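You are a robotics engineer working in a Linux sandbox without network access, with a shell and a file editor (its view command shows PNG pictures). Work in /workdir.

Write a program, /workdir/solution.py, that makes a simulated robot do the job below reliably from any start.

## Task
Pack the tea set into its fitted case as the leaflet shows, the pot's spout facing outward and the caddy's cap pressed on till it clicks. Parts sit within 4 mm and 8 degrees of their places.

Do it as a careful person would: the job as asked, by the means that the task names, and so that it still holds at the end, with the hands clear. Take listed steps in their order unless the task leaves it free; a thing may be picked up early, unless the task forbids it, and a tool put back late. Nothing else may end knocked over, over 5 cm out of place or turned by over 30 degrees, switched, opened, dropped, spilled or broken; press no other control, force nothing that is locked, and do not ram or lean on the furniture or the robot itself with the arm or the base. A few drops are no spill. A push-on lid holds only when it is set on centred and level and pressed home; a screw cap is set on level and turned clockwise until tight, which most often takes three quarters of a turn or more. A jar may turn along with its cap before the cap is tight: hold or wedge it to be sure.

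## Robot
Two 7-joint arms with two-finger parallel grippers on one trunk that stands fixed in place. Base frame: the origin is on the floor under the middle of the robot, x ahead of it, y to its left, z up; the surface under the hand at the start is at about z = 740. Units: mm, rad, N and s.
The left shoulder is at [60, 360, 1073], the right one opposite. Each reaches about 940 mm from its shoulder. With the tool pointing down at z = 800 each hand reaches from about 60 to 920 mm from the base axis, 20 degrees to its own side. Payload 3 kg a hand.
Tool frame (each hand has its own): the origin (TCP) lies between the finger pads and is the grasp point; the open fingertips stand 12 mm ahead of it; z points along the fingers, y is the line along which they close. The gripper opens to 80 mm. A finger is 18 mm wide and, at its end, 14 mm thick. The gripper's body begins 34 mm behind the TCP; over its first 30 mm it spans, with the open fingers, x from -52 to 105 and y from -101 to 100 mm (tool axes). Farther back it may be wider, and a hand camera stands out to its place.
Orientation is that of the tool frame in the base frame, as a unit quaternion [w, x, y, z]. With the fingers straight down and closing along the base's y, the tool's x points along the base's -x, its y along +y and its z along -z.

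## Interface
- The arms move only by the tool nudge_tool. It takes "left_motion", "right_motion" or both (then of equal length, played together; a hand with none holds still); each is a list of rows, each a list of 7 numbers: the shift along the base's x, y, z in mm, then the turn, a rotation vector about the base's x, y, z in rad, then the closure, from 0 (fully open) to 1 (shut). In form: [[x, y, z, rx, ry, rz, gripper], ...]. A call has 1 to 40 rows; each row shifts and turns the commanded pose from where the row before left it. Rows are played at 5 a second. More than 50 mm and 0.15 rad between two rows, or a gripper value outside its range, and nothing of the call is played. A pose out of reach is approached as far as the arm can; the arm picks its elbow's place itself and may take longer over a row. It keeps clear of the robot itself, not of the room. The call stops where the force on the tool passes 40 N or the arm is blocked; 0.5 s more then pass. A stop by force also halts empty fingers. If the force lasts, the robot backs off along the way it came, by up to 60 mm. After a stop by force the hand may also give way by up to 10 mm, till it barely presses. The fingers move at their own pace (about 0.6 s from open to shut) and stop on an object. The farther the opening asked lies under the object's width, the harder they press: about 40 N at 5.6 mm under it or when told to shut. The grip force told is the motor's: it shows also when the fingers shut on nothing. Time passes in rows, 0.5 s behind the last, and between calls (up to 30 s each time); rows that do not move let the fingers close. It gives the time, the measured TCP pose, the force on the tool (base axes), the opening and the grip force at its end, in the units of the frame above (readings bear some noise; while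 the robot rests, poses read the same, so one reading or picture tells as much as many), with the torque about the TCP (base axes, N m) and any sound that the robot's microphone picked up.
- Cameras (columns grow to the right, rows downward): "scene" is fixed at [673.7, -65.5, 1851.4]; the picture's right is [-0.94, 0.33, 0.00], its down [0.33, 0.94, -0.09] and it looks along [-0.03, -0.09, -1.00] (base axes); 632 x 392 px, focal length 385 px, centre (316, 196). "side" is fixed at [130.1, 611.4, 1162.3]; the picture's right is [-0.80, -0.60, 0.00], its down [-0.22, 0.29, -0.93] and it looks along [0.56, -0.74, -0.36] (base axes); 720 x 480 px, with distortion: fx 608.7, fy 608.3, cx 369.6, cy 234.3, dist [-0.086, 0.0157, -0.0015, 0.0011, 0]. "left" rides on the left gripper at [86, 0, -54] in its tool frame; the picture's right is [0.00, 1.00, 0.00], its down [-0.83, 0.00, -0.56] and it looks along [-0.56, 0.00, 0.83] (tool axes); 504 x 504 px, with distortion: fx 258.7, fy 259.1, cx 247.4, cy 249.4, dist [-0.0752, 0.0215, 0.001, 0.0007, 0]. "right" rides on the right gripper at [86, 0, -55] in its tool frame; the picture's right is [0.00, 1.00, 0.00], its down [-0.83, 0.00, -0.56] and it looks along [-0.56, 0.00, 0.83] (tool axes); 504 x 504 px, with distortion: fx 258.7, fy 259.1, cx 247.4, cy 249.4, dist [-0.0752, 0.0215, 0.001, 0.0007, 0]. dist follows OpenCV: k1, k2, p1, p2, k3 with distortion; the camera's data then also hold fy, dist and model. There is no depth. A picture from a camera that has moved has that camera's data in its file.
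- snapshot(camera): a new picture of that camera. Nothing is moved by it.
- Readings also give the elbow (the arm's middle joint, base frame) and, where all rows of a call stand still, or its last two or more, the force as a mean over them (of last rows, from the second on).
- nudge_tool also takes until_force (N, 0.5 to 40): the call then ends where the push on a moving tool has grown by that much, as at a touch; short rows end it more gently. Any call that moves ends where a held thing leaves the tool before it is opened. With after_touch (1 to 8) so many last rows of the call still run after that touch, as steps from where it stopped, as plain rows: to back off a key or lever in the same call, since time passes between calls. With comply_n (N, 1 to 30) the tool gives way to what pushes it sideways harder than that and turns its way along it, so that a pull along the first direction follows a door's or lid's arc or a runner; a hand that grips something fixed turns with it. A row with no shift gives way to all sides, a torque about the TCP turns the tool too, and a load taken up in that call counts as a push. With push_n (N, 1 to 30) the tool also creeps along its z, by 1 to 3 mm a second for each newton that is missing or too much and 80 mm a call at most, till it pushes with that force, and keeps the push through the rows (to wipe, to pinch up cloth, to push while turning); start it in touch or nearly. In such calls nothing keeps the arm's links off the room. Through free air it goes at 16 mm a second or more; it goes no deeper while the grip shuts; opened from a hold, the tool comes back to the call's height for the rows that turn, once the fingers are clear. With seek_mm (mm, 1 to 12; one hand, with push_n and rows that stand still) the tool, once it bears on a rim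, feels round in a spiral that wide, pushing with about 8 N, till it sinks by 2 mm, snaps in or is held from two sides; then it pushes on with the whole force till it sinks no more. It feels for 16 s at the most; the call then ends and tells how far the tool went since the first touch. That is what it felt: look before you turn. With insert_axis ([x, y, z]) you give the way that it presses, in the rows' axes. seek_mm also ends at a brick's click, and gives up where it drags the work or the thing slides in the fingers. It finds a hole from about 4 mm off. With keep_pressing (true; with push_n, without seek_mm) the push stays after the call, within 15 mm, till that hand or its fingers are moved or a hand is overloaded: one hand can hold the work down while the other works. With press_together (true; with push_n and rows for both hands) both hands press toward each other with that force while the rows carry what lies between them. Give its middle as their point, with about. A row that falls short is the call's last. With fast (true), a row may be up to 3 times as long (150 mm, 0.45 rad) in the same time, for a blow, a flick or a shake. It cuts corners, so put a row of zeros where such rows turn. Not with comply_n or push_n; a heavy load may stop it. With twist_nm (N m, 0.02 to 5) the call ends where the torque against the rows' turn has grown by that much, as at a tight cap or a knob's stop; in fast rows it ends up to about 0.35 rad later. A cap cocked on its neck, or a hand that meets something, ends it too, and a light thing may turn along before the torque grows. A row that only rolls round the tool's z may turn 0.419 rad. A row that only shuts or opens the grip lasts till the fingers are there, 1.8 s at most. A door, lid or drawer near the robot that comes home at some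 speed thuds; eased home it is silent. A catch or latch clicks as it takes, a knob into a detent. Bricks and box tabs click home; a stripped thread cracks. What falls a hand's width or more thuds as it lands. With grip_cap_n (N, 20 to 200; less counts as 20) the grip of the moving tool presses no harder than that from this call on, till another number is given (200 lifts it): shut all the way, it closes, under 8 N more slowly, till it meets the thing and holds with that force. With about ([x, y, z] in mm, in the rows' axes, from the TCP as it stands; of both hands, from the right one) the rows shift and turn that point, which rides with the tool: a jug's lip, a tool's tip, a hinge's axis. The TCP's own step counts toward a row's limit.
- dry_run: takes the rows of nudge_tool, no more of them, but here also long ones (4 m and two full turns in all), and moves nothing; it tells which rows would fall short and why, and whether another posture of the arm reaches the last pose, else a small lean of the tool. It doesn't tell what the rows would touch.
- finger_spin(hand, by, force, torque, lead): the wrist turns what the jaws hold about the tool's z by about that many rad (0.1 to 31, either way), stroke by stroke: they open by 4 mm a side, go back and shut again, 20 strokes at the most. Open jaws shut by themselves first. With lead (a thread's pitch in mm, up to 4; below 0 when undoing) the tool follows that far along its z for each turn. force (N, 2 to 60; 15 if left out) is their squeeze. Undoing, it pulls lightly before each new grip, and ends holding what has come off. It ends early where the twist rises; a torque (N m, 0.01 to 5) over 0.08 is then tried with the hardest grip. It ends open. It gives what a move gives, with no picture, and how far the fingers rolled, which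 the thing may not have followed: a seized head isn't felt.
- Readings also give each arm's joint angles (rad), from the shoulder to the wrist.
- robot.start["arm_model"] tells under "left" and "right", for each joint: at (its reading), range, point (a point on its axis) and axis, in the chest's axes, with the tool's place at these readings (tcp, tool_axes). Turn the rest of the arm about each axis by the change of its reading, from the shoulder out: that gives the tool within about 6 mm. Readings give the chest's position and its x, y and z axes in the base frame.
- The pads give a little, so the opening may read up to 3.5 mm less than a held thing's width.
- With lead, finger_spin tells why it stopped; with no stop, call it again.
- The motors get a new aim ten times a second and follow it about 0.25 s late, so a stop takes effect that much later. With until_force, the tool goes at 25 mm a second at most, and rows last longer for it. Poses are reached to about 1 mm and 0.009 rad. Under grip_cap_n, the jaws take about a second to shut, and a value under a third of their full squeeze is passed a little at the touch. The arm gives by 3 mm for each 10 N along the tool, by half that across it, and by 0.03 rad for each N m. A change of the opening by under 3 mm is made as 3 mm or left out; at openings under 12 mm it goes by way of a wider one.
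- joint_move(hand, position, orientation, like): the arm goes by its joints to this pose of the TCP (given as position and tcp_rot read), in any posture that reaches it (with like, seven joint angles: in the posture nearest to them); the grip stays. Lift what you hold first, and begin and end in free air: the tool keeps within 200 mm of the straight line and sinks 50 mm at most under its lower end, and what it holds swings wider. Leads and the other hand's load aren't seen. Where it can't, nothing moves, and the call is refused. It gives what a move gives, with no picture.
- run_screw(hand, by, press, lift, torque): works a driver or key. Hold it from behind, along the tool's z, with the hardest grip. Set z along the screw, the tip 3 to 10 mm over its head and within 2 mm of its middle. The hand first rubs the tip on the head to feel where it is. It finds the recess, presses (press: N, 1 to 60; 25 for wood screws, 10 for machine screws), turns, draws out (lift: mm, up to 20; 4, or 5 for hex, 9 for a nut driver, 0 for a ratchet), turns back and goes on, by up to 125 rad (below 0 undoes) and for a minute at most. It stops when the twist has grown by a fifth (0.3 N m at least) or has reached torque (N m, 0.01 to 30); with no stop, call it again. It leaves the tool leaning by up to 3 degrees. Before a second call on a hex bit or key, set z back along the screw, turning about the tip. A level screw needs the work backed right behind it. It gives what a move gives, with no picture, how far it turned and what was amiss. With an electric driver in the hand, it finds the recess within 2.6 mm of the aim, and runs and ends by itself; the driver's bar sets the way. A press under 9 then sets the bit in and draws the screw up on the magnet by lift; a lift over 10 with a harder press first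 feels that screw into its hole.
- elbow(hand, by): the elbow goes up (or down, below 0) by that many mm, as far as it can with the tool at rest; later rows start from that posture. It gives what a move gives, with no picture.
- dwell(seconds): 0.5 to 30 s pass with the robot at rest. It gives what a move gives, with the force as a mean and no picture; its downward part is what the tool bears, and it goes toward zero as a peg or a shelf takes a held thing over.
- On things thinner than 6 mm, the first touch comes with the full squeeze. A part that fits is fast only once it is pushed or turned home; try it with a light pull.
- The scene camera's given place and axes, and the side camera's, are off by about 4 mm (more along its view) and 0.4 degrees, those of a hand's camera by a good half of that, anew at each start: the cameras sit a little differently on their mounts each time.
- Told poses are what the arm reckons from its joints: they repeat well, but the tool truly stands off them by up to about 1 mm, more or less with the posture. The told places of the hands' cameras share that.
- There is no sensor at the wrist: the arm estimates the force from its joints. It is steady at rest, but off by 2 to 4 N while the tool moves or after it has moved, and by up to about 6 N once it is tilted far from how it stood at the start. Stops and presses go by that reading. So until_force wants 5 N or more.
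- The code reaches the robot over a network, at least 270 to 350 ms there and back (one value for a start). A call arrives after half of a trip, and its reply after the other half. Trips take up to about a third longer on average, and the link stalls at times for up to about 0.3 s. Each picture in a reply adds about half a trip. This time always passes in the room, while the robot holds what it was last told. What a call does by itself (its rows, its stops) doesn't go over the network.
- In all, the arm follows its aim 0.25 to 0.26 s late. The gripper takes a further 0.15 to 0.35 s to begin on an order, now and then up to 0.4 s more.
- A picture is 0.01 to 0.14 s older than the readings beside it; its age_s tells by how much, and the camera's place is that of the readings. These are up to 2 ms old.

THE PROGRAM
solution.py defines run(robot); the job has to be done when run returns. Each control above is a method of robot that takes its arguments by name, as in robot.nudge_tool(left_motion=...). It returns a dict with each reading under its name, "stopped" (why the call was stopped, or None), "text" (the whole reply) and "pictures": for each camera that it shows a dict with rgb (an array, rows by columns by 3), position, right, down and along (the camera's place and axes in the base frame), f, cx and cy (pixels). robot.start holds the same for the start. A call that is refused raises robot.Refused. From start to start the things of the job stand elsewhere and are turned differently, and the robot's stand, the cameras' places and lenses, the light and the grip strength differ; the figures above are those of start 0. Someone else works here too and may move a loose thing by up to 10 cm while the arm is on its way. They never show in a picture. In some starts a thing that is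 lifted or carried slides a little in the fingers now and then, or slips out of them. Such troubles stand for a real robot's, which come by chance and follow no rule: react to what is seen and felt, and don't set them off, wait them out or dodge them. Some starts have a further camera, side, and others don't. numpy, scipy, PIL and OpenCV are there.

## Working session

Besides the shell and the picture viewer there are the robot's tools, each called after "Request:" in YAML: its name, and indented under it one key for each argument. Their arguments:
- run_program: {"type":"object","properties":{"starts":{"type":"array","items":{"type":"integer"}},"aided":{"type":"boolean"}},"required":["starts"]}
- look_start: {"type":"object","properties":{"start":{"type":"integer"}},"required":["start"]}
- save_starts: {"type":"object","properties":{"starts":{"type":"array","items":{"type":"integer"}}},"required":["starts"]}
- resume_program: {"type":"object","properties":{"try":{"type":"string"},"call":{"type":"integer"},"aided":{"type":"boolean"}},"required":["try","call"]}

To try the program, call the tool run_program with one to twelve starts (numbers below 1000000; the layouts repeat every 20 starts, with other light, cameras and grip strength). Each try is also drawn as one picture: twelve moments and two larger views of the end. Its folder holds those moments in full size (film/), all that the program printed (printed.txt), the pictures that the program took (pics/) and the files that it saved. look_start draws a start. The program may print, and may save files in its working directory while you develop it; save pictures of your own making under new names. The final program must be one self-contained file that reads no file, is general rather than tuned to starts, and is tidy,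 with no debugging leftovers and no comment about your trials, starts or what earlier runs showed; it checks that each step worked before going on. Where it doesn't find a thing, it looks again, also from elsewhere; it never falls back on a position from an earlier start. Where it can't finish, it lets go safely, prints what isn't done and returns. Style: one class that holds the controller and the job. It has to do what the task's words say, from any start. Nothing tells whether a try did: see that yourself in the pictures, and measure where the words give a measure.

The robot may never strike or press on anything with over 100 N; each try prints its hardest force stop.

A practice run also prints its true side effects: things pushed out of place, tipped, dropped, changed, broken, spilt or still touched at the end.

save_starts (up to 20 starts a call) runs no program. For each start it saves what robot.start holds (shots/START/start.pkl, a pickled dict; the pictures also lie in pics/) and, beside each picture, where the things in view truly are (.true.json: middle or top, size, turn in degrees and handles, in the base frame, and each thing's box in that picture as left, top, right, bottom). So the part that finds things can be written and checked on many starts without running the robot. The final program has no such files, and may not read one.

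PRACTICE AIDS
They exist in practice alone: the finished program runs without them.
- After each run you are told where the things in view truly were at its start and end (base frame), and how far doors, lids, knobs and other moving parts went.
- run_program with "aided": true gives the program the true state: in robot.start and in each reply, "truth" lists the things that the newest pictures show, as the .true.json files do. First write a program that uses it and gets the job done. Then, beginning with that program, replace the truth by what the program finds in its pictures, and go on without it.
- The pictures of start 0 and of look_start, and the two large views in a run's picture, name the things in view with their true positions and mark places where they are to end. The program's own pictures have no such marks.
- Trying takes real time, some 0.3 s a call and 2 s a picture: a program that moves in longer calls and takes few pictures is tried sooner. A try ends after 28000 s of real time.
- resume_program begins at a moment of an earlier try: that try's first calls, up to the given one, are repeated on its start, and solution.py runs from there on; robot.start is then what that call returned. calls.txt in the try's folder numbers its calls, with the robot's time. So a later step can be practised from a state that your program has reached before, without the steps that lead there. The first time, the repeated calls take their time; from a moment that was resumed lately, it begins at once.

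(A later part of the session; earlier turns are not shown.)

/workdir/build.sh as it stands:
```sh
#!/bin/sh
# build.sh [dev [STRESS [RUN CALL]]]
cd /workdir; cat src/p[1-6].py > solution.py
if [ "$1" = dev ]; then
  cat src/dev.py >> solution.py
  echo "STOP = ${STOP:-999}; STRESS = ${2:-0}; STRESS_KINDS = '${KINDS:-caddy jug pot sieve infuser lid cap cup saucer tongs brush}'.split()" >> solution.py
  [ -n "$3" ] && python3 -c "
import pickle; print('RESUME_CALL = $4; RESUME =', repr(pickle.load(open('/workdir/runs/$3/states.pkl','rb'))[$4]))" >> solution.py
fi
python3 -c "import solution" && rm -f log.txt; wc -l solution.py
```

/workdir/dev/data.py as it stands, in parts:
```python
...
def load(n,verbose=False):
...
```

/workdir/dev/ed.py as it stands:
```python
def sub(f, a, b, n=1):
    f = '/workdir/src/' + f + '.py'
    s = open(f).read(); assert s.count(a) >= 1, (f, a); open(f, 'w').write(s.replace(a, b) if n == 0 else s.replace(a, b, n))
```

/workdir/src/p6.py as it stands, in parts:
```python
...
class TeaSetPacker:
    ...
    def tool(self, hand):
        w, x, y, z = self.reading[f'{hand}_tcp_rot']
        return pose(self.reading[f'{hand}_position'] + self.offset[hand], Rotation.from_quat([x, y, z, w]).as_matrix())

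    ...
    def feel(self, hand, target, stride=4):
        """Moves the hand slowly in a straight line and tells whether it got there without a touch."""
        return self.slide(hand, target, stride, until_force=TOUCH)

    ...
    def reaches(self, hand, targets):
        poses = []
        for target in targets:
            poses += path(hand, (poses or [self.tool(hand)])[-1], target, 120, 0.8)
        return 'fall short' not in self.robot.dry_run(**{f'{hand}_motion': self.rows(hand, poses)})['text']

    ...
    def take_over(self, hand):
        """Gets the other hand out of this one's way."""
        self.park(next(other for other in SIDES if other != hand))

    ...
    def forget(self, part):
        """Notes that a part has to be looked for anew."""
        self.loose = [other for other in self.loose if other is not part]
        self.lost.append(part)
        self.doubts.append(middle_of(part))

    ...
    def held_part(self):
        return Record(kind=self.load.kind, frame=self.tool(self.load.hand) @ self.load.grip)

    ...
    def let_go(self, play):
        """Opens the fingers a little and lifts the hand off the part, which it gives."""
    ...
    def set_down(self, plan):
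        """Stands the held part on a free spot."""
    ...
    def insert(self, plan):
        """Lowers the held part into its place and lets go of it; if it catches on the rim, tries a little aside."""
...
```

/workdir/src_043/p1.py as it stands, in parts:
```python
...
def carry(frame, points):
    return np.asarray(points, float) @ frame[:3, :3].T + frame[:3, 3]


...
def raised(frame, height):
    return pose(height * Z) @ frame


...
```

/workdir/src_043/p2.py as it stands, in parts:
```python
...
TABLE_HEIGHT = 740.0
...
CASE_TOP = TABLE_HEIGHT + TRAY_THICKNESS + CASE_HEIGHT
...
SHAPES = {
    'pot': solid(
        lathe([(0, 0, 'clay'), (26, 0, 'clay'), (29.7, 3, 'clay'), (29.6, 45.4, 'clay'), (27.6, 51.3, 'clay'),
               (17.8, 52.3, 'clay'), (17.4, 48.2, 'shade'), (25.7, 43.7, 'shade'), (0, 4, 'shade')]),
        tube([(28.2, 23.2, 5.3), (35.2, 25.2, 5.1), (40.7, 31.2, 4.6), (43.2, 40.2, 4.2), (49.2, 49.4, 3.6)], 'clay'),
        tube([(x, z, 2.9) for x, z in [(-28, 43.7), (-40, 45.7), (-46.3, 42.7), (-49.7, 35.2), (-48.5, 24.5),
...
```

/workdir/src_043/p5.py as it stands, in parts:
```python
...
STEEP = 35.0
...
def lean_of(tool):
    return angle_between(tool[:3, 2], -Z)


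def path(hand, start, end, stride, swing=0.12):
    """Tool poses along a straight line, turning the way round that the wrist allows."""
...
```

```bash
cd /workdir; cat src/p5.py; tail -32 runs/043_start165/log.txt | cut -c1-260 | tail -12
```

```text
# ---------------------------------------------------------------- planning

SIDES = {'left': 1, 'right': -1}
SHOULDER = np.array([60.0, 360.0])
DOWN = np.diag([-1.0, 1.0, -1.0])
CAMERA_LEAN = 34.2
SHORTEST_REACH, LONGEST_REACH = 315.0, 800.0
WIDEST_TWIST, WIDEST_LEAN = 140.0, 84.0
PITCHES = (0, -18, 18, -27, 27, -38, 38, -46, 46, -54, 54)
STEEP = 35.0
ARM_RADIUS = 115.0
RELEASE = 4.5


def from_shoulder(hand, point):
    return point[:2] - SHOULDER * [1, SIDES[hand]]


def heading_of(hand, tool):
    """The tool's turn about the vertical, and how far that is from the middle of the wrist's range."""
    ahead, aside = from_shoulder(hand, tool[:3, 3])
    middle = np.degrees(np.arctan2(aside, ahead)) - 45 * SIDES[hand]
    _, _, z, w = Rotation.from_matrix(tool[:3, :3] @ DOWN).as_quat()
    twist = (np.degrees(2 * np.arctan2(z, w)) - middle + 180) % 360 - 180
    return middle + twist, twist


def lean_of(tool):
    return angle_between(tool[:3, 2], -Z)


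def path(hand, start, end, stride, swing=0.12):
    """Tool poses along a straight line, turning the way round that the wrist allows."""
    def state(tool):
        heading = heading_of(hand, tool)[0]
        lean = Rotation.from_matrix(turn(Z, -heading) @ tool[:3, :3] @ DOWN).as_rotvec()
        return np.r_[tool[:3, 3], np.radians(heading), lean]

    first, change = state(start), state(end) - state(start)
    count = max(np.linalg.norm(change[:3]) / stride, (abs(change[3]) + np.linalg.norm(change[4:])) / swing, 1)
    states = first + np.linspace(0, 1, int(np.ceil(count - 1e-6)) + 1)[1:, None] * change
    return [pose(each[:3], turn(Z, np.degrees(each[3])) @ Rotation.from_rotvec(each[4:]).as_matrix() @ DOWN)
            for each in states]


def looking(camera, tilt, heading, mount):
    """The tool pose that puts its camera at a place, with its view tilted from straight down."""
    rotation = turn(Z, heading) @ turn(Y, CAMERA_LEAN - tilt) @ DOWN
    return pose(camera - rotation @ mount[:3, 3], rotation)


def strain(hand, tool):
    """How awkward a pose is for the arm; infinite where it is out of reach."""
    distance = np.linalg.norm(from_shoulder(hand, carry(tool, -230 * Z)))
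    twist, lean = abs(heading_of(hand, tool)[1]), lean_of(tool)
    across, outward = -SIDES[hand] * tool[1, 3], tool[:2, 2] @ unit(from_shoulder(hand, tool[:3, 3]))
    if not SHORTEST_REACH < distance < LONGEST_REACH or twist > WIDEST_TWIST or lean > WIDEST_LEAN + 3 or across > 300:
        return np.inf
    excess = np.maximum([(distance - 640) / 110, (345 - distance) / 30, twist / 130, (across - 150) / 100,
                         (outward - 0.55) / 0.25], 0)
    return excess @ excess + lean / 25


def walls(border, heights):
    corners = np.c_[border, np.zeros(len(border))]
    points = subdivide(corners, np.roll(corners, -1, 0), 4.0)[0]
    return np.vstack([points + height * Z for height in heights])


def obstacles(bench, parts):
    """Points on everything that stands on the table."""
    case = np.vstack([CASE.skin, CASE.points, walls(CASE_OUTLINE, range(0, -int(CASE_HEIGHT), -6))])
    clouds = [carry(bench.case, case), carry(bench.leaflet, LEAFLET.skin)]
    return np.vstack(clouds + [carry(part.frame, SHAPES[part.kind].skin[::2]) for part in parts])


def clearance(tool, boxes, cloud):
    """The least distance, up to 20, between the points and boxes that ride with the tool."""
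    local, least = carry(inverse(tool), cloud), 20.0
    local = local[np.all((local > boxes[:, 0].min(0) - least) & (local < boxes[:, 1].max(0) + least), 1)]
    for low, high in boxes:
        outside = np.maximum(low - local, local - high)
        outside = outside[(outside[:, 0] < least) & (outside[:, 1] < least) & (outside[:, 2] < least)]
        distances = np.linalg.norm(np.maximum(outside, 0), axis=1) + np.minimum(outside.max(1, initial=-99), 0)
        least = distances.min(initial=least)
    return least


def headroom(tool, boxes, bench):
    """The least height of the boxes over the table and the tray."""
    corners = carry(tool, box_corners(boxes))
    return np.min(corners[:, 2] - floor(bench, corners))


def crowding(tool, boxes, cloud, bench, least):
    """How tight a pose is for the hand; infinite where it has less room than the least."""
    height = headroom(tool, boxes, bench) - lean_of(tool) / 25
    room = clearance(tool, boxes, cloud) if height > 1 else -1
    return 6 / (room + 1) + 2 / height if room > least else np.inf


def route(hand, start, end, boxes, cloud, bench, stride):
    """Poses that lead up from the start and across to over the end, as low as the way is clear."""
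    steep = max(lean_of(start), lean_of(end)) > STEEP
    for height in np.arange(CASE_TOP + 170 if steep else min(max(start[2, 3], end[2, 3]), CASE_TOP + 130), 1200, 12):
        first, last = (raised(tool, max(height - tool[2, 3], 0)) for tool in (start, end))
        if all(headroom(tool, boxes, bench) > 12 and clearance(tool, boxes, cloud) > 12
               for tool in [first] + path(hand, first, last, 25, 0.2)):
            return path(hand, start, first, stride / 2) + [first] + path(hand, first, last, stride)
    raise RuntimeError('no clear way for the hand')


def between_pads(kind, tool, margin=0):
    """The points of a part that lie between the pads, in the frame of a tool that is given in the part's."""
    local = carry(inverse(tool), np.vstack([SHAPES[kind].skin, SHAPES[kind].corners]))
    return local[(np.abs(local[:, 0]) < 9 + margin) & (np.abs(local[:, 2] - 1.5) < 10.5 + margin)]


def fits_round(kind, tool, width):
    return clearance(tool, hand_boxes(width + 6, width + 6), SHAPES[kind].skin) > 2


@cache
def packing_grips(kind):
    """Ways to hold a part for packing it: the tool's pose in the part's frame and the width between the pads."""
    grips = []
    for azimuth, pitch, (deeper, risk) in product(KINDS[kind].azimuths, (0, -20, 20), ((4, 0), (0, 0.5), (-2, 3))):
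        rotation = turn(Z, azimuth) @ turn(Y, pitch) @ DOWN
        tool = pose(KINDS[kind].hold * Z + (KINDS[kind].reach + deeper - FINGERTIP) * rotation[:, 2], rotation)
        width = 2 * np.abs(between_pads(kind, tool)[:, 1]).max()
        askew = abs((azimuth + 90) % 180 - 90) if KINDS[kind].symmetry == 1 else 0
        if fits_round(kind, tool, width):
            grips.append(Record(tool=tool, width=width, cost=risk + askew / 60))
    return grips


def relay_grips(part, rolls):
    """Ways to hold a part as it lies; the more opposite and square the spots under the pads, the better."""
    kind, frame = part.kind, part.frame
    axis = frame[:3, 2] if tilt_of(frame) % 177 > 3 and KINDS[kind].symmetry != 1 else frame[:3, 0]
    first, aside = np.degrees(np.arctan2(axis[1], axis[0])), 0.4 * SHAPES[kind].radius
    centre, bottom = carry(frame, SHAPES[kind].middle * Z), carry(frame, SHAPES[kind].corners)[:, 2].min()
    for heading, roll, pitch, x, z in product(range(0, 360, 15), rolls, PITCHES, (0, -aside, aside), range(0, -25, -4)):
        rotation = turn(Z, first + heading) @ turn(X, roll) @ turn(Y, pitch) @ DOWN
        tool = pose(centre + rotation @ (x, 0, z), rotation)
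        tips = carry(tool, [(-9, 0, FINGERTIP), (9, 0, FINGERTIP)])[:, 2].min()
        tool = inverse(frame) @ raised(tool, max(bottom + 2 + abs(pitch) / 25 - tips, 0))
        inner, points, outer = (between_pads(kind, tool, margin) for margin in (-3, 0, 3))
        if len(inner) > 10:
            low, high = points[:, 1].min(), points[:, 1].max()
            one, other = points[points[:, 1] < low + 1, ::2], points[points[:, 1] > high - 1, ::2]
            width, tool = high - low, tool @ pose((low + high) / 2 * Y)
            skew = cKDTree(one).query(other)[0].min() / max(width, 12)
            slope = (np.ptp(outer[:, 1]) - np.ptp(inner[:, 1])) / 12
            if 5 < width < 71 and skew < 0.5 and slope < 1 and fits_round(kind, tool, width):
                shaky = skew > 0.25 or slope > 0.5
                yield Record(tool=tool, width=width, cost=np.hypot(x, z) / 12 + 10 * skew + 4 * slope + 15 * shaky)


def uprighted(kind, grip):
    """The pose over the origin from which a grip lets the part go best, to end upright on a level, and its cost."""
    held, stances = inverse(grip.tool)[:3, :3], []
    ideal = np.degrees(np.arctan2(held[0, 2], -held[2, 2]))
    corners = carry(grip.tool, box_corners(hand_boxes(grip.width, grip.width + 12)))
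    for pitch in [*np.clip(ideal, *np.outer((-1, 1), np.linspace(WIDEST_LEAN, 60, 5))), *PITCHES]:
        frame = standing(kind, turn(Y, pitch) @ DOWN @ held)
        drop = max(1.2 + abs(pitch) / 25 - carry(frame, corners)[:, 2].min(), 0)
        rest, height = nearest_rest(kind, tilt_of(frame) + 18), carry(frame, SHAPES[kind].middle)[2]
        stances.append((raised(frame, drop), rest / 6 + tilt_of(frame) / 8 + drop / 3 + height / 40))
    return min(stances, key=lambda each: each[1])


def squared(grip, planned):
    """A part's pose in the hand after the pads have centred it and turned it square to themselves."""
    across = grip[:3, :3] @ planned[:3, 1]
    rotation = turn(unit(np.cross(across, Y)), angle_between(across, Y)) @ grip[:3, :3]
    return pose(carry(grip, planned[:3, 3]) * [1, 0, 1] - rotation @ planned[:3, 3], rotation)


def pick_options(part, grips, hands, cloud, bench):
    """The grips for which there is room round the part, with the hand, the opening and the cost of each."""
    corners = carry(part.frame, SHAPES[part.kind].corners)
    sunk = np.clip(np.max(floor(bench, corners) - corners[:, 2]), 0, 2.5)
    for grip in grips:
        tool = raised(part.frame @ grip.tool, sunk)
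        able = [hand for hand in hands if strain(hand, tool) < np.inf]
        if able and abs(tool[2, 1]) < 0.45:
            for play, least, fear in ((16, 2, 0), (9, 2, 1.5), (5, 0.5, 4)):
                opening = min(grip.width + play, FULL_GAP)
                boxes = hand_boxes(grip.width, opening)
                cost = crowding(tool, boxes, cloud, bench, least)
                if cost < np.inf and clearance(raised(tool, 22), boxes, cloud) > least:
                    cost += grip.cost + fear + 8 * abs(tool[2, 1])
                    yield from (Record(part=part, hand=hand, grip=grip, pick=raised(tool, -sunk), opening=opening,
                                       cost=cost + strain(hand, tool)) for hand in able)
                    break


def letting_go(tool, width, cloud, bench, highest=5):
    """The least height over a pose at which the fingers have room to open, and its cost."""
    for drop in range(highest + 1):
        cost = crowding(raised(tool, drop), hand_boxes(width - 1, width + RELEASE), cloud, bench, 0.3)
        if cost < np.inf:
            return drop, min(cost, 3) + drop / 2
    return 0, np.inf


def plans(picks, goals, cloud, bench, direct):
    """Picks paired with the goals that their grips allow, the best first; goals(grip) gives (frame, cost)."""
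    costs, paired = {}, []
    for pick in picks:
        for goal, extra in goals(pick.grip):
            tool = goal @ pick.grip.tool
            key = (pick.hand, *np.round(tool[:3].ravel(), 2))
            if key not in costs:
                costs[key] = strain(pick.hand, tool)
                if costs[key] < np.inf:
                    costs[key] += letting_go(tool, pick.grip.width, cloud, bench)[1]
            if costs[key] < np.inf:
                swing = abs(heading_of(pick.hand, tool)[0] - heading_of(pick.hand, pick.pick)[0]) / 300
                cost = pick.cost + costs[key] + extra + swing
                paired.append(Record(**{**vars(pick), 'cost': cost}, goal=goal, place=tool, direct=direct))
    return sorted(paired, key=lambda plan: plan.cost)


def spins(kind, goal, count=24):
    """The goal in each of up to count turns about its own z that leave the part as it was."""
    count = min(KINDS[kind].symmetry, count)
    return [goal @ pose(rotation=turn(Z, 360 * k / count)) for k in range(count)]


def free_spots(part, goal, cloud, bench):
    """A few level, open places to set a part down on its way to a goal, each with its cost."""
    spots = spots_round(bench, bench.tray[:2, 3] - (55, 0), (162, 486))
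    radius = np.linalg.norm(SHAPES[part.kind].corners[:, :2], axis=1).max()
    room = cKDTree(cloud[:, :2]).query(spots[:, :2])[0] - radius
    reach = np.linalg.norm([from_shoulder(hand, goal[:3, 3]) for hand in SIDES], axis=1)
    taker = list(SIDES)[np.argmin(reach)]
    chosen = []
    for spot, free in zip(spots, room):
        level = abs(depth_in(TRAY_OUTLINE, carry(inverse(bench.tray), [spot]))[0]) > radius + 5
        if free > 18 and level and depth_in_case(bench, [spot])[0] < 0:
            far = max(np.linalg.norm(from_shoulder(taker, spot)) - 660, 0)
            chosen.append((spot, 40 / min(free, 60) + (far / 50) ** 2 + np.linalg.norm(spot - middle_of(part)) / 250))
    return sorted(chosen, key=lambda each: each[1])[:6]


def packing_plans(picks, kind, goal, cloud, bench):
    goals = [(each, 0) for each in spins(kind, goal)]
    return plans(picks, lambda grip: goals, cloud, bench, True)


def direct_plans(part, goal, hands, cloud, bench):
    """Ways to take a part straight to its goal."""
    picks = pick_options(part, packing_grips(part.kind), hands, cloud, bench)
    return packing_plans(picks, part.kind, goal, cloud, bench)


def set_down_plans(picks, part, goal, cloud, bench):
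    """Ways to stand a part on a free spot, as upright as can be and turned so that it can go on to its goal."""
    spots, onward = free_spots(part, goal, cloud, bench), []
    for pick in picks:
        pick.grip.stance, cost = uprighted(part.kind, pick.grip)
        pick.cost += cost
    if KINDS[part.kind].symmetry == 1:
        onward = packing_plans([Record(hand=hand, grip=grip, pick=goal @ grip.tool, cost=grip.cost) for hand, grip in
                                product(SIDES, packing_grips(part.kind))], part.kind, goal, cloud, bench)[:20]

    def goals(grip):
        for (spot, cost), yaw in product(spots, range(0, 360, 45)):
            frame = pose(spot, turn(Z, yaw)) @ grip.stance
            yield frame, cost + min([12] + [plan.cost + strain(plan.hand, frame @ plan.grip.tool) for plan in onward])

    return plans(sorted(picks, key=lambda pick: pick.cost)[:24], goals, cloud, bench, False)


def relay_plans(part, goal, hands, cloud, bench):
    """Ways to take a part that can't go straight to its goal and stand it somewhere better."""
    picks = list(pick_options(part, [*packing_grips(part.kind), *relay_grips(part, [0])], hands, cloud, bench))
    if all(pick.cost > 7 for pick in picks):
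        picks += pick_options(part, relay_grips(part, [-12, 12, -24, 24]), hands, cloud, bench)
    return set_down_plans(picks, part, goal, cloud, bench)


 350.7    dry left hand would fall short: row 1, 2, 3, 4 (row 1: the arm would meet the other arm; short by 90.0 mm and 0.0 rad; another posture of the arm reaches 
 350.7    dry left hand would fall short: row 1, 2, 3 (row 1: the arm would meet the other arm; short by 90.0 mm and 0.0 rad; another posture of the arm reaches the
 350.7    dry left hand would fall short: row 1, 2, 3, 4, 5 (row 1: the arm would meet the other arm; short by 90.0 mm and 0.0 rad; another posture of the arm reach
 350.7    dry left hand would fall short: row 1, 2, 3, 4, 5, 6 (row 1: the arm would meet the other arm; short by 90.0 mm and 0.0 rad; another posture of the arm re
 350.7    dry left hand would fall short: row 1, 2, 3, 4, 5, 6 (row 1: the arm would meet the other arm; short by 90.0 mm and 0.0 rad; no clear posture reaches the 
 350.7    dry left hand would fall short: row 1, 2, 3, 4, 5, 6 (row 1: the arm would meet the other arm; short by 90.0 mm and 0.0 rad; no clear posture reaches the 
 350.7    dry left hand would fall short: row 1, 2, 3, 4, 5, 6 (row 1: the arm would meet the other arm; short by 90.0 mm and 0.0 rad; no clear posture reaches the 
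 350.7    dry left hand would fall short: row 1, 2, 3 (row 1: the arm would meet the other arm; short by 90.0 mm and 0.0 rad; another posture of the arm reaches the
 350.7 PRINT Setback: there is no free spot for the caddy.
 362.9    stop 256 left stopped in row 8 (left hand): the force on the tool changed by as much as was asked; the commanded pose now lies on the row's line, as far along as the tool got [493.6, -145.2, 828.0] [-1.3, 0.5, -0.2] gap 40.5 []
 365.3   release [-118.5  -31.4   36.2  -73.7   45.9   -0.1] [-1.3, 0.5, -0.2] call 256
 377.7 PRINT Not packed: caddy, jug, pot, sieve, infuser, lid, cap, cup, cup, cup, cup, saucer, saucer, saucer, saucer, tongs, brush.
```

```bash
cd /workdir; ls runs/043_start165/film; sed -n 100,135p runs/043_start165/calls.txt | cut -c1-200; cat src/dev.py
```

```text
00_0s.png
01_18s.png
02_37s.png
03_51s.png
04_71s.png
05_91s.png
06_143s.png
07_171s.png
08_235s.png
09_280s.png
10_327s.png
11_378s.png
100 185.0 s dry_run
101 187.5 s nudge_tool
102 187.8 s snapshot
103 221.7 s nudge_tool
104 222.0 s dry_run
105 222.4 s dry_run
106 222.8 s dry_run
107 227.5 s nudge_tool
108 230.1 s nudge_tool
109 230.5 s snapshot
110 235.2 s nudge_tool
111 235.5 s snapshot
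112 265.6 s dry_run
113 265.9 s dry_run
114 269.2 s nudge_tool
115 272.5 s nudge_tool
116 272.8 s snapshot
117 274.6 s nudge_tool
118 279.2 s nudge_tool
119 279.6 s snapshot
120 281.8 s nudge_tool
121 283.1 s nudge_tool
122 285.0 s nudge_tool
123 290.7 s nudge_tool
124 291.8 s nudge_tool
125 293.6 s nudge_tool
126 294.0 s dry_run
127 294.3 s dry_run
128 294.7 s dry_run
129 295.0 s dry_run
130 295.4 s dry_run
131 295.8 s dry_run
132 296.1 s dry_run
133 296.5 s dry_run
134 296.8 s dry_run
135 298.3 s nudge_tool


# ==== dev only
import pickle, time, traceback, builtins, sys
np.set_printoptions(precision=1, suppress=True, linewidth=200)
LOG = open('log.txt', 'w'); SHOTS = []; STATE = Record(me=None, truth=None, calls=0)
def note(*a): builtins.print('%6.1f' % (STATE.me.reading['time_s'] if STATE.me else 0), *a, file=LOG, flush=True)
def print(*a):
    note('PRINT', *a)
    if 'packed' in a[0]: builtins.print(*a)
def tw(t): return t * [1, 1, 1, 57.3, 57.3, 57.3]
def pf(f): return '%s t%.1f y%.0f' % (f[:3, 3], tilt_of(f), np.degrees(np.arctan2(f[1, 0], f[0, 0])))
class Spy:
    def __init__(s, r): s.r = r; s.start = r.start; s.Refused = r.Refused
    def __getattr__(s, name):
        def call(**k):
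            out = getattr(s.r, name)(**k); STATE.calls += 1
            if out.get('truth'): STATE.truth = out['truth']
            if name == 'dry_run' and 'short' in out['text']: note('   dry', out['text'][:150])
            if name in ('nudge_tool', 'dwell'):
                h = 'left' if 'left_motion' in k else 'right'
                extra = [l for l in out['text'].split('\n') if l and not l.startswith(('left_', 'right_', 'chest', 'time_s', 'truth')) and 'joints allow' not in l and 'stops so far' not in l]
                if out['stopped'] or extra: note('   stop', STATE.calls, h, out['stopped'], out[h + '_position'], out[h + '_wrist_force'], 'gap', out[h + '_finger_gap'], [e[:160] for e in extra if str(out['stopped'])[:20] not in e])
            return out
        return call
def truth_of(kind, frame):
    if not STATE.truth: return ''
    m = carry(frame, SHAPES[kind].middle * Z); T = [t for t in STATE.truth if t['name'].endswith(kind)]
    if not T: return ''
    t = min(T, key=lambda t: np.linalg.norm(m - t['centre'])); return '| truth d%s t%s y%s' % (m - t['centre'], t['tilt'], t['yaw'])
def wrap(name, after=None, before=None):
    f = getattr(TeaSetPacker, name)
    def g(self, *a, **k):
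        STATE.me = self
        if before: before(self, *a)
        r = f(self, *a, **k)
        if after: after(self, r, *a)
        return r
    setattr(TeaSetPacker, name, g)
def keep(self, v, hand, pic):
    SHOTS.append(dict(pic={**pic, 'rgb': cv2.imencode('.png', pic['rgb'])[1]}, tool=v.tool, camera=v.camera, gap=self.gap(hand), foam=v.foam, t=self.reading['time_s'], hand=hand, call=STATE.calls,
        parts=[(p.kind, p.frame) for p in self.parts()], load=self.load and (self.load.kind, self.load.grip), bench=self.bench and dict(vars(self.bench)), packed=len(self.packed), truth=STATE.truth))
    v.n = len(SHOTS) - 1
wrap('view_of', keep)
wrap('search_table', lambda s, r, v: note('found', ' '.join('%s%.2f' % (p.kind[:3], p.support.score) for p in s.loose if hasattr(p, 'support')), 'missing', s.missing()))
wrap('search_near', lambda s, r, p: note('  near', p, '#%d' % (len(SHOTS) - 1), s.missing()))
wrap('press', lambda s, r, h: note('  pressed', s.clicked, s.reading[h + '_wrist_force']))
wrap('find_missing', lambda s, r: note('refound', [(p.kind, pf(p.frame), round(float(p.support.score), 2), truth_of(p.kind, p.frame)) for p in s.loose[-1:] if hasattr(p, 'support')], s.missing()))
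wrap('choose', lambda s, p, *a: p and note('plan', len(s.packed), p.part.kind, p.hand, 'direct' if p.direct else 'RELAY %s' % p.goal[:3, 3], 'c%.1f' % p.cost, 'lean %.0f %.0f' % (angle_between(p.pick[:3, 2], -Z), angle_between(p.place[:3, 2], -Z)), 'tilt %.0f %.0f' % (tilt_of(p.part.frame), tilt_of(p.goal)), 'w%.0f' % p.grip.width, 'open %.0f' % p.opening, 'head %.0f %.0f' % (heading_of(p.hand, p.pick)[0], heading_of(p.hand, p.place)[0]), 'call', STATE.calls))
wrap('set_fingers', lambda s, r, h, o: o == 0 and note('  gap', s.gap(h)))
wrap('study', lambda s, r, p, v: note('  study #%d' % v[-1].n, r, pf(p.frame), 's%(score).2f e%(edges).2f' % vars(support(SHAPES[p.kind], p.frame, v[-1:], s.blockers(p))), truth_of(p.kind, p.frame)))
def b_load(s, v): STATE.grip = s.load.grip
wrap('track_load', lambda s, r, v: note('  load #%d' % v.n, tw(twist_between(STATE.grip, s.load.grip)), 'e%.2f' % support(SHAPES[s.load.kind], v.tool @ s.load.grip, [v]).edges, 'gap', s.gap(s.load.hand), 'err', tw(twist_between(v.tool, s.tool_for(s.goal())))), b_load)
wrap('arm_room', lambda s, r, h, k: note('  armroom %.0f sink %.0f' % (r, k), np.degrees(s.reading[h + '_joint angles'])))
wrap('tipping', lambda s, r: note('  tipping', 57.3 * r))
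def b_case(s, v): STATE.case = s.bench.case
wrap('track_case', lambda s, r, v: v and note('  case #%d' % v[0].n, r, tw(twist_between(STATE.case, s.bench.case))), b_case)
wrap('let_go', None, lambda s, p: note('  release', tw(twist_between(s.tool_for(s.goal()), s.tool(s.load.hand))), s.reading[s.load.hand + '_wrist_force'], 'call', STATE.calls))
wrap('in_place', lambda s, r, n, p, v: v and note('  inplace #%d' % v[0].n, n, r.shown, r.right, 'e%.2f c%.2f s%.2f mm%.0f' % (r.seen.edges, r.seen.colour, r.seen.score, r.seen.seen), pf(inverse(s.bench.case) @ r.frame)))
wrap('finish_step', lambda s, r, h, p, v: note('PACKED', len(s.packed), p.kind, pf(inverse(s.bench.case) @ p.frame), truth_of(p.kind, p.frame), 'cpu %.0f' % time.process_time()))
_lip = lip_turn
def lip_turn(view, jug):
    a = _lip(view, jug); note('  LIP #%d %.1f yaw %.1f' % (view.n, a, a + np.degrees(np.arctan2(jug[1, 0], jug[0, 0]))), truth_of('jug', jug)); return a
STATES = {}
class Enough(Exception): pass
def b_advance(s):
    if len(STATES) >= STOP: raise Enough
    STATES[STATE.calls] = pickle.dumps({k: v for k, v in vars(s).items() if k not in ('robot', 'reading')}); note('-- attempt at call', STATE.calls, *[np.rint(np.degrees(s.reading[h + '_joint angles'])).astype(int) for h in SIDES])
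wrap('advance', None, b_advance)
_travel = TeaSetPacker.travel
def stress_travel(self, hand, target):
    key = self.due()
    if self.load and STRESS and key not in STATE.stressed and np.linalg.norm((target - self.tool(hand))[:2, 3]) > 60:
        STATE.stressed.add(key)
        if STATE.rng.random() < STRESS and self.load.kind in STRESS_KINDS:
            poses = route(hand, self.tool(hand), target, self.boxes(hand), self.cloud(), self.bench, 30)
            rows = self.rows(hand, poses)[-40:] if len(poses) <= 40 else None
            if rows:
                k = max(int(len(rows) * STATE.rng.uniform(0.3, 1.0)) - 2, 1)
                for r in rows[k:]: r[6] = float(1 - min(self.gap(hand) + 12, 80) / 80)
                self.reading = self.robot.nudge_tool(**{hand + '_motion': rows[:k + 4] + [[0] * 6 + [rows[-1][6]]] * 2})
                note('DROP', self.load.kind, self.tool(hand)[:3, 3], 'row', k, 'of', len(rows), 'case', carry(inverse(self.bench.case), self.tool(hand)[:3, 3]))
                self.check_load('left the tool')
    return _travel(self, hand, target)
TeaSetPacker.travel = stress_travel
def run(robot):
    STATE.stressed = set(); STATE.rng = np.random.default_rng(int(abs(robot.start['left_position'][0]) * 10))
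    try:
        if robot.start['time_s'] > 1:
            me = TeaSetPacker.__new__(TeaSetPacker); me.robot, me.reading = Spy(robot), robot.start
            vars(me).update(dict(doubts=[], misses=[], handled=True, offset={h: np.zeros(3) for h in SIDES}), **pickle.loads(RESUME)); STATE.calls = RESUME_CALL; STATE.stressed.add(me.due())
        else:
            me = TeaSetPacker(Spy(robot))
        me.run()
    except Enough:
        pass
    except BaseException:
        note(traceback.format_exc()); raise
    finally:
        pickle.dump(SHOTS, open('shots.pkl', 'wb')); pickle.dump(STATES, open('states.pkl', 'wb'))
```

View /workdir/runs/043_start165/film.png

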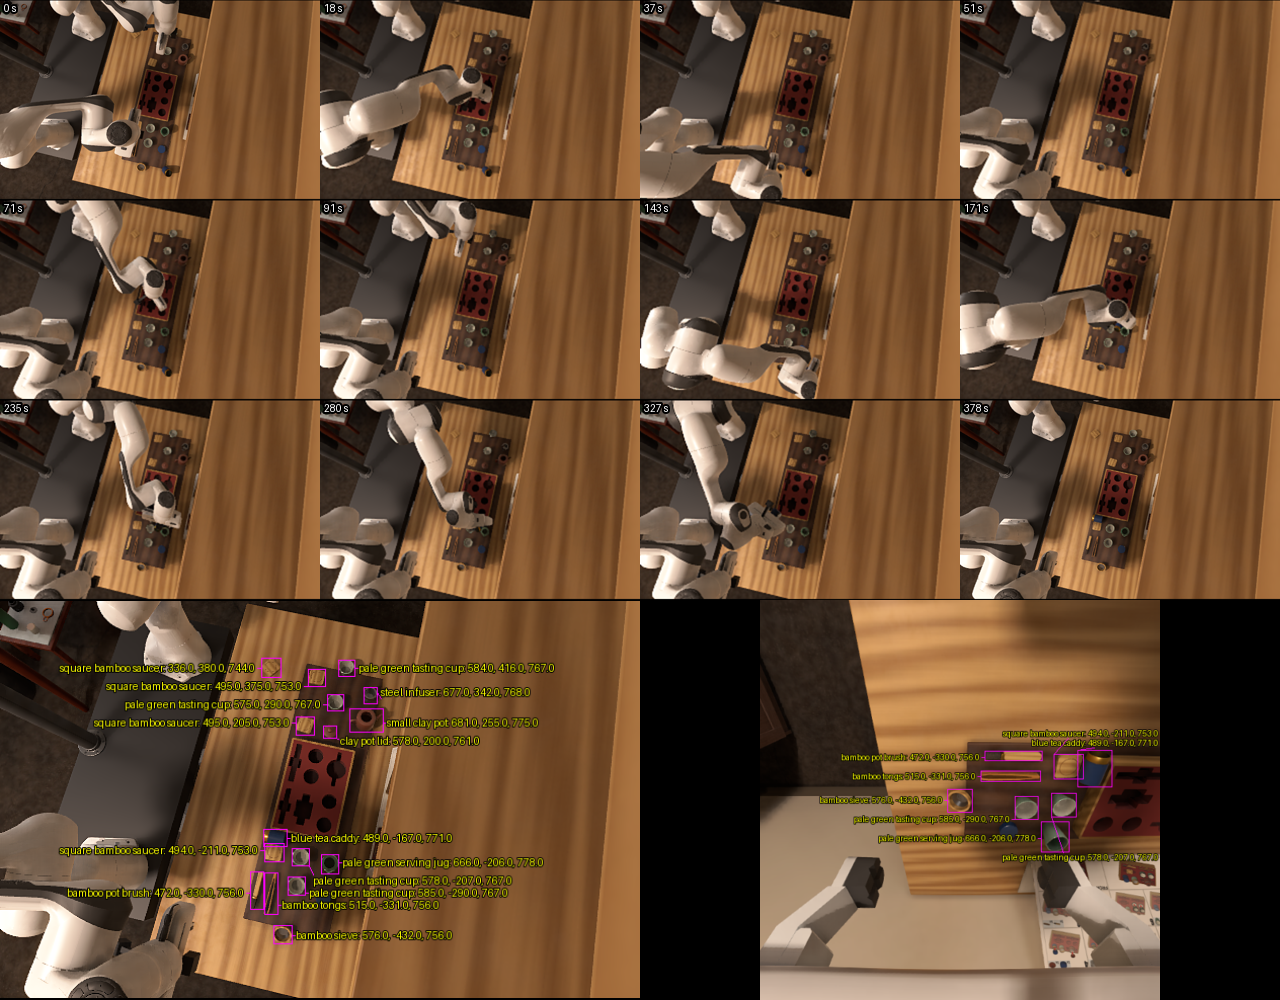

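```bash
cd /workdir; cat > /tmp/e1.py <<'EOF'
import sys; sys.path.insert(0, 'dev')
from ed import sub
sub('p5', '''def route(hand, start, end, boxes, cloud, bench, stride):
    """Poses that lead up from the start and across to over the end, as low as the way is clear."""
    steep = max(lean_of(start), lean_of(end)) > STEEP
    for height in np.arange(CASE_TOP + 170 if steep else min(max(start[2, 3], end[2, 3]), CASE_TOP + 130), 1200, 12):
        first, last = (raised(tool, max(height - tool[2, 3], 0)) for tool in (start, end))
''', '''def crossing_height(start, end):
    """The least height at which a hand goes across from over one pose to over another."""
    steep = max(lean_of(start), lean_of(end)) > STEEP
    return CASE_TOP + 170 if steep else min(max(start[2, 3], end[2, 3]), CASE_TOP + 130)


def at_least(tool, height):
    return raised(tool, max(height - tool[2, 3], 0))


def route(hand, start, end, boxes, cloud, bench, stride):
    """Poses that lead up from the start and across to over the end, as low as the way is clear."""
    for height in np.arange(crossing_height(start, end), 1200, 12):
        first, last = at_least(start, height), at_least(end, height)
''')
sub('p6', '''                self.take_over(plan.hand)
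                if self.reaches(plan.hand, [raised(plan.pick, 90), plan.pick, raised(plan.pick, 90),
                                            raised(plan.place, 80), plan.place]):
                    return plan
''', '''                height = max(crossing_height(plan.pick, plan.place), CASE_TOP + 90)
                first, last = at_least(plan.pick, height), at_least(plan.place, height)
                self.take_over(plan.hand)
                if self.reaches(plan.hand, [first, plan.pick, first, last, plan.place]):
                    return plan
''')
sub('p6', '''            if not plan:
                raise RuntimeError(f'there is no free spot for the {self.load.kind}')
            self.set_down(plan)
''', '''            if plan:
                self.set_down(plan)
            else:
                self.put_down_here()

    def put_down_here(self):
        """Lowers a part that is still held till it touches something, and lets go of it."""
        if self.load:
            hand, lowest = self.load.hand, carry(self.held_part().frame, SHAPES[self.load.kind].corners)[:, 2].min()
            self.feel(hand, raised(self.tool(hand), TABLE_HEIGHT - lowest), 3)
            self.forget(self.let_go(12))
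''')
sub('p6', '''    def put_down_here(self):
        """Lowers a part that is still held till it touches something, and lets go of it."""
        if self.load:
            hand, lowest = self.load.hand, carry(self.held_part().frame, SHAPES[self.load.kind].corners)[:, 2].min()
            self.feel(hand, raised(self.tool(hand), TABLE_HEIGHT - lowest), 3)
            self.let_go(12)

''', '')
sub('p6', '''        """Stands a part that is still held on a free spot."""
        if self.load:
            hand = self.load.hand
            self.lift''', '''        """Stands a part that is still held on a free spot, or failing that where it is."""
        if self.load:
            hand = self.load.hand
            self.lift''')
EOF
python3 /tmp/e1.py; diff -r src src_043 | head -90; STOP=5 ./build.sh dev 0 043_start165 84
```

```text
diff -r src/p5.py src_043/p5.py
102,111d101
< def crossing_height(start, end):
<     """The least height at which a hand goes across from over one pose to over another."""
<     steep = max(lean_of(start), lean_of(end)) > STEEP
<     return CASE_TOP + 170 if steep else min(max(start[2, 3], end[2, 3]), CASE_TOP + 130)
< 
< 
< def at_least(tool, height):
<     return raised(tool, max(height - tool[2, 3], 0))
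< 
< 
114,115c104,106
<     for height in np.arange(crossing_height(start, end), 1200, 12):
<         first, last = at_least(start, height), at_least(end, height)
---
>     steep = max(lean_of(start), lean_of(end)) > STEEP
>     for height in np.arange(CASE_TOP + 170 if steep else min(max(start[2, 3], end[2, 3]), CASE_TOP + 130), 1200, 12):
>         first, last = (raised(tool, max(height - tool[2, 3], 0)) for tool in (start, end))
diff -r src/p6.py src_043/p6.py
349,350d348
<                 height = max(crossing_height(plan.pick, plan.place), CASE_TOP + 90)
<                 first, last = at_least(plan.pick, height), at_least(plan.place, height)
352c350,351
<                 if self.reaches(plan.hand, [first, plan.pick, first, last, plan.place]):
---
>                 if self.reaches(plan.hand, [raised(plan.pick, 90), plan.pick, raised(plan.pick, 90),
>                                             raised(plan.place, 80), plan.place]):
477c476
<         """Stands a part that is still held on a free spot, or failing that where it is."""
---
>         """Stands a part that is still held on a free spot."""
485,495c484,486
<             if plan:
<                 self.set_down(plan)
<             else:
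<                 self.put_down_here()
< 
<     def put_down_here(self):
<         """Lowers a part that is still held till it touches something, and lets go of it."""
<         if self.load:
<             hand, lowest = self.load.hand, carry(self.held_part().frame, SHAPES[self.load.kind].corners)[:, 2].min()
<             self.feel(hand, raised(self.tool(hand), TABLE_HEIGHT - lowest), 3)
<             self.forget(self.let_go(12))
---
>             if not plan:
>                 raise RuntimeError(f'there is no free spot for the {self.load.kind}')
>             self.set_down(plan)
701a693,699
> 
>     def put_down_here(self):
>         """Lowers a part that is still held till it touches something, and lets go of it."""
>         if self.load:
>             hand, lowest = self.load.hand, carry(self.held_part().frame, SHAPES[self.load.kind].corners)[:, 2].min()
>             self.feel(hand, raised(self.tool(hand), TABLE_HEIGHT - lowest), 3)
>             self.let_go(12)
2032 solution.py
```

```bash
cd /workdir; grep -l "no free spot" runs/*/log.txt runs/*/printed.txt 2>/dev/null
```

```text
runs/043_start165/log.txt
```

Request:
resume_program:
  try: "043_start165"
  call: 84
  aided: true

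```text
start 165: the program ran to its end; ended at 514 s after 183 calls; force stops 0; side effects: none; picture: runs/044_start165/film.png
truly, at the start (base frame, mm): small clay pot middle [681.0, 255.0, 775.0], turned -158.0 degrees; steel infuser middle [677.0, 342.0, 768.0], turned -116.0 degrees; clay pot lid middle [578.0, 200.0, 761.0], turned -90.0 degrees; pale green serving jug middle [665.0, -205.0, 778.0], turned -90.0 degrees; bamboo sieve middle [576.0, -432.0, 756.0], turned -51.0 degrees; blue tea caddy middle [727.0, -423.0, 775.0], turned 134.0 degrees; pale green tasting cup middle [575.0, 290.0, 767.0], turned -90.0 degrees; pale green tasting cup middle [584.0, 416.0, 767.0], turned 37.0 degrees; pale green tasting cup middle [580.0, -205.0, 767.0], turned -90.0 degrees; pale green tasting cup middle [585.0, -290.0, 767.0], turned -90.0 degrees; square bamboo saucer middle [495.0, 205.0, 753.0], turned -96.0 degrees; square bamboo saucer middle [336.0, 380.0, 744.0], turned 145.0 degrees; square bamboo saucer middle [495.0, 375.0, 753.0], turned -88.0 degrees; square bamboo saucer middle [495.0, -205.0, 753.0], turned -84.0 degrees; bamboo tongs middle [515.0, -331.0, 756.0], turned -90.0 degrees; bamboo pot brush middle [472.0, -330.0, 756.0], turned -90.0 degrees
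truly, at the end (base frame, mm): small clay pot middle [625.0, 75.0, 785.0], turned -90.0 degrees; steel infuser middle [677.0, 342.0, 768.0], turned -116.0 degrees; clay pot lid middle [578.0, 200.0, 761.0], turned -90.0 degrees; pale green serving jug middle [626.0, -27.0, 788.0], turned -89.0 degrees; bamboo sieve middle [576.0, -432.0, 756.0], turned -51.0 degrees; blue tea caddy middle [626.0, -98.0, 789.0], turned -98.0 degrees; pale green tasting cup middle [575.0, 290.0, 767.0], turned -90.0 degrees; pale green tasting cup middle [584.0, 416.0, 767.0], turned 37.0 degrees; pale green tasting cup middle [577.0, -207.0, 767.0], turned -93.0 degrees; pale green tasting cup middle [585.0, -290.0, 767.0], turned -90.0 degrees; square bamboo saucer middle [495.0, 205.0, 753.0], turned -96.0 degrees; square bamboo saucer middle [336.0, 380.0, 744.0], turned 145.0 degrees; square bamboo saucer middle [495.0, 375.0, 753.0], turned -88.0 degrees; square bamboo saucer middle [495.0, -205.0, 753.0], turned -84.0 degrees; bamboo tongs middle [515.0, -331.0, 756.0], turned -90.0 degrees; bamboo pot brush middle [472.0, -330.0, 756.0], turned -90.0 degrees
```

```bash
cd /workdir; grep -v "study\|  case\|  load" runs/044_start165/log.txt | cut -c1-210 | head -50
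```

```text
 161.8 -- attempt at call 84 [ -4 -37  -9 151  -6  65  -8] [ 16  18   9 125  14  19 -33]
 171.2   inplace #0 0 False False e0.24 c0.53 s0.15 mm637 [ 48.5 -84.3 -13. ] t34.6 y168
 187.4   near [624.6 -99.9 867.7] #5 []
 187.4 refound [('caddy', '[ 620.8 -195.2  791.2] t118.6 y168', 0.54, '| truth d[ 3.  11.9 -6.1] t55 y-175.0')] []
 203.8    dry left hand would fall short: row 16 (row 16: the arm would meet the robot's body; short by 29.0 mm and 0.0 rad; no clear posture reaches the last pose 
 203.8 plan 0 caddy left RELAY [ 385.4 -129.5  758.2] c37.7 lean 18 78 tilt 119 27 w48 open 53 head -93 -135 call 105
 214.8    dry left hand would fall short: row 2, 3 (row 2: the arm is stretched; short by 6.0 mm and 0.122 rad; another posture of the arm reaches the last pose)
 214.8    dry left hand would fall short: row 2, 3 (row 2: the arm is stretched; short by 6.0 mm and 0.122 rad; another posture of the arm reaches the last pose)
 214.8    dry left hand would fall short: row 2, 3 (row 2: the arm is stretched; short by 6.0 mm and 0.122 rad; another posture of the arm reaches the last pose)
 214.8    dry left hand would fall short: row 2, 3 (row 2: the arm is stretched; short by 6.0 mm and 0.122 rad; another posture of the arm reaches the last pose)
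 214.8    dry left hand would fall short: row 2, 3 (row 2: the arm is stretched; short by 6.0 mm and 0.122 rad; another posture of the arm reaches the last pose)
 214.8    dry left hand would fall short: row 11, 12, 13, 14 (row 11: the arm would meet the other arm; short by 57.0 mm and 0.489 rad; another posture of the arm r
 214.8    dry left hand would fall short: row 11, 12, 13, 14 (row 11: the arm would meet the other arm; short by 44.0 mm and 0.436 rad; another posture of the arm r
 214.8    dry left hand would fall short: row 10, 11, 12, 13, 14 (row 10: the arm would meet the other arm; short by 4.0 mm and 0.035 rad; another posture of the ar
 214.8 plan 0 caddy left RELAY [ 373.6 -111.7  776. ] c60.0 lean 30 66 tilt 126 107 w52 open 68 head -10 -180 call 119
 259.6   gap 44.9
 263.7 PRINT Setback: the caddy was not gripped.
 263.7 -- attempt at call 128 [ 54  71  -7  46 -26  68  53] [  6 -38 -17 151 -11  66  -3]
 269.6 PRINT Setback: the left hand was held up on its way.
 269.6 -- attempt at call 129 [ 22 -42 -32 151 -22  68   6] [  6 -38 -17 151 -11  66  -3]
 316.9 found cup0.76 cup0.72 cup0.72 cup0.76 jug0.74 lid0.83 pot0.73 cap0.78 sau0.80 sau0.82 sau0.78 sau0.80 sie0.63 bru0.72 inf0.63 ton0.75 cad0.49 missing []
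 316.9 refound [('caddy', '[ 619.4 -172.9  756.9] t19.3 y-68', 0.49, '| truth d[-8.8 -4.3  1.3] t46 y-176.0')] []
 316.9 plan 0 caddy right direct c4.1 lean 19 0 tilt 19 0 w44 open 60 head 21 45 call 167
 337.2 plan 0 caddy right direct c6.0 lean 22 20 tilt 41 0 w44 open 60 head 22 90 call 173
 346.7    stop 178 right stopped in row 18 (right hand): the force on the tool changed by as much as was asked; the commanded pose now lies on the row's line, as far along as the tool got [609.5, -178.6, 798.6]
 353.7   gap 42.9
 373.8   release [-0.1  0.7  0.8  0.1 -0.1 -0. ] [0.2, 1.4, -1.7] call 189
 381.2   inplace #28 0 True True e0.89 c0.93 s0.85 mm333 [ 52.1 -99.5 -28. ] t0.3 y-2
 381.2 PACKED 1 caddy [ 52.1 -99.5 -28. ] t0.3 y-2 | truth d[-0.4 -0.8  0.5] t0 y-98.0 cpu 49
 381.2 -- attempt at call 194 [ 21 -42 -31 151 -22  69   6] [ 34  33  -5 100 -17  61 -52]
 381.2 plan 1 jug right direct c0.9 lean 0 0 tilt 0 0 w51 open 67 head 87 90 call 195
 392.1 plan 1 jug right direct c0.8 lean 0 0 tilt 0 0 w51 open 67 head 89 90 call 201
 407.7   gap 48.8
 426.6   release [-0.3 -0.1  1.6 -0.1 -0.1  0.1] [0.0, 0.5, 0.3] call 217
 443.8   inplace #35 1 True True e0.90 c0.83 s0.88 mm763 [ 52.2 -28.1 -27.9] t0.2 y-89
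 443.8 PACKED 2 jug [ 52.2 -28.1 -27.9] t0.2 y-89 | truth d[-0.8 -0.4  0.4] t0 y-89.0 cpu 51
 443.8 -- attempt at call 228 [ 21 -42 -31 151 -22  69   6] [ 31  27  -2 109   3  41 -33]
 449.5 plan 2 pot left direct c2.6 lean 0 0 tilt 0 0 w59 open 75 head -157 -90 call 230
 459.4 plan 2 pot left direct c2.6 lean 0 0 tilt 0 0 w59 open 75 head -157 -90 call 236
 474.9   gap 58.5
 495.4   release [-0.4 -0.2  0.4 -0.2  0.3  0. ] [-2.5, 1.3, -0.2] call 255
 513.5   inplace #46 2 True True e0.85 c0.67 s0.77 mm1155 [ 52.   74.8 -28.2] t0.3 y90
 513.5 PACKED 3 pot [ 52.   74.8 -28.2] t0.3 y90 | truth d[0.  0.2 0.5] t0 y-90.0 cpu 53
```

```bash
cd /workdir; grep -c "held up" runs/04[0-4]*/log.txt | grep -v ":0"; grep -h "held up" runs/035*/printed.txt; sed -n 128,132p runs/044_start165/calls.txt; grep -n -A3 -B3 "held up" runs/044_start165/log.txt | cut -c1-250
```

```text
runs/043_start165/log.txt:1
runs/044_start165/log.txt:1
128 263.7 s nudge_tool
129 269.6 s nudge_tool
130 270.0 s dry_run
131 273.7 s nudge_tool
132 274.0 s snapshot
21- 259.6   gap 44.9
22- 263.7 PRINT Setback: the caddy was not gripped.
23- 263.7 -- attempt at call 128 [ 54  71  -7  46 -26  68  53] [  6 -38 -17 151 -11  66  -3]
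24: 269.6 PRINT Setback: the left hand was held up on its way.
25- 269.6 -- attempt at call 129 [ 22 -42 -32 151 -22  68   6] [  6 -38 -17 151 -11  66  -3]
26- 316.9   case #10 True [ 0.1  0.3  0.1 -0.   0.   0.4]
27- 316.9 found cup0.76 cup0.72 cup0.72 cup0.76 jug0.74 lid0.83 pot0.73 cap0.78 sau0.80 sau0.82 sau0.78 sau0.80 sie0.63 bru0.72 inf0.63 ton0.75 cad0.49 missing []
```

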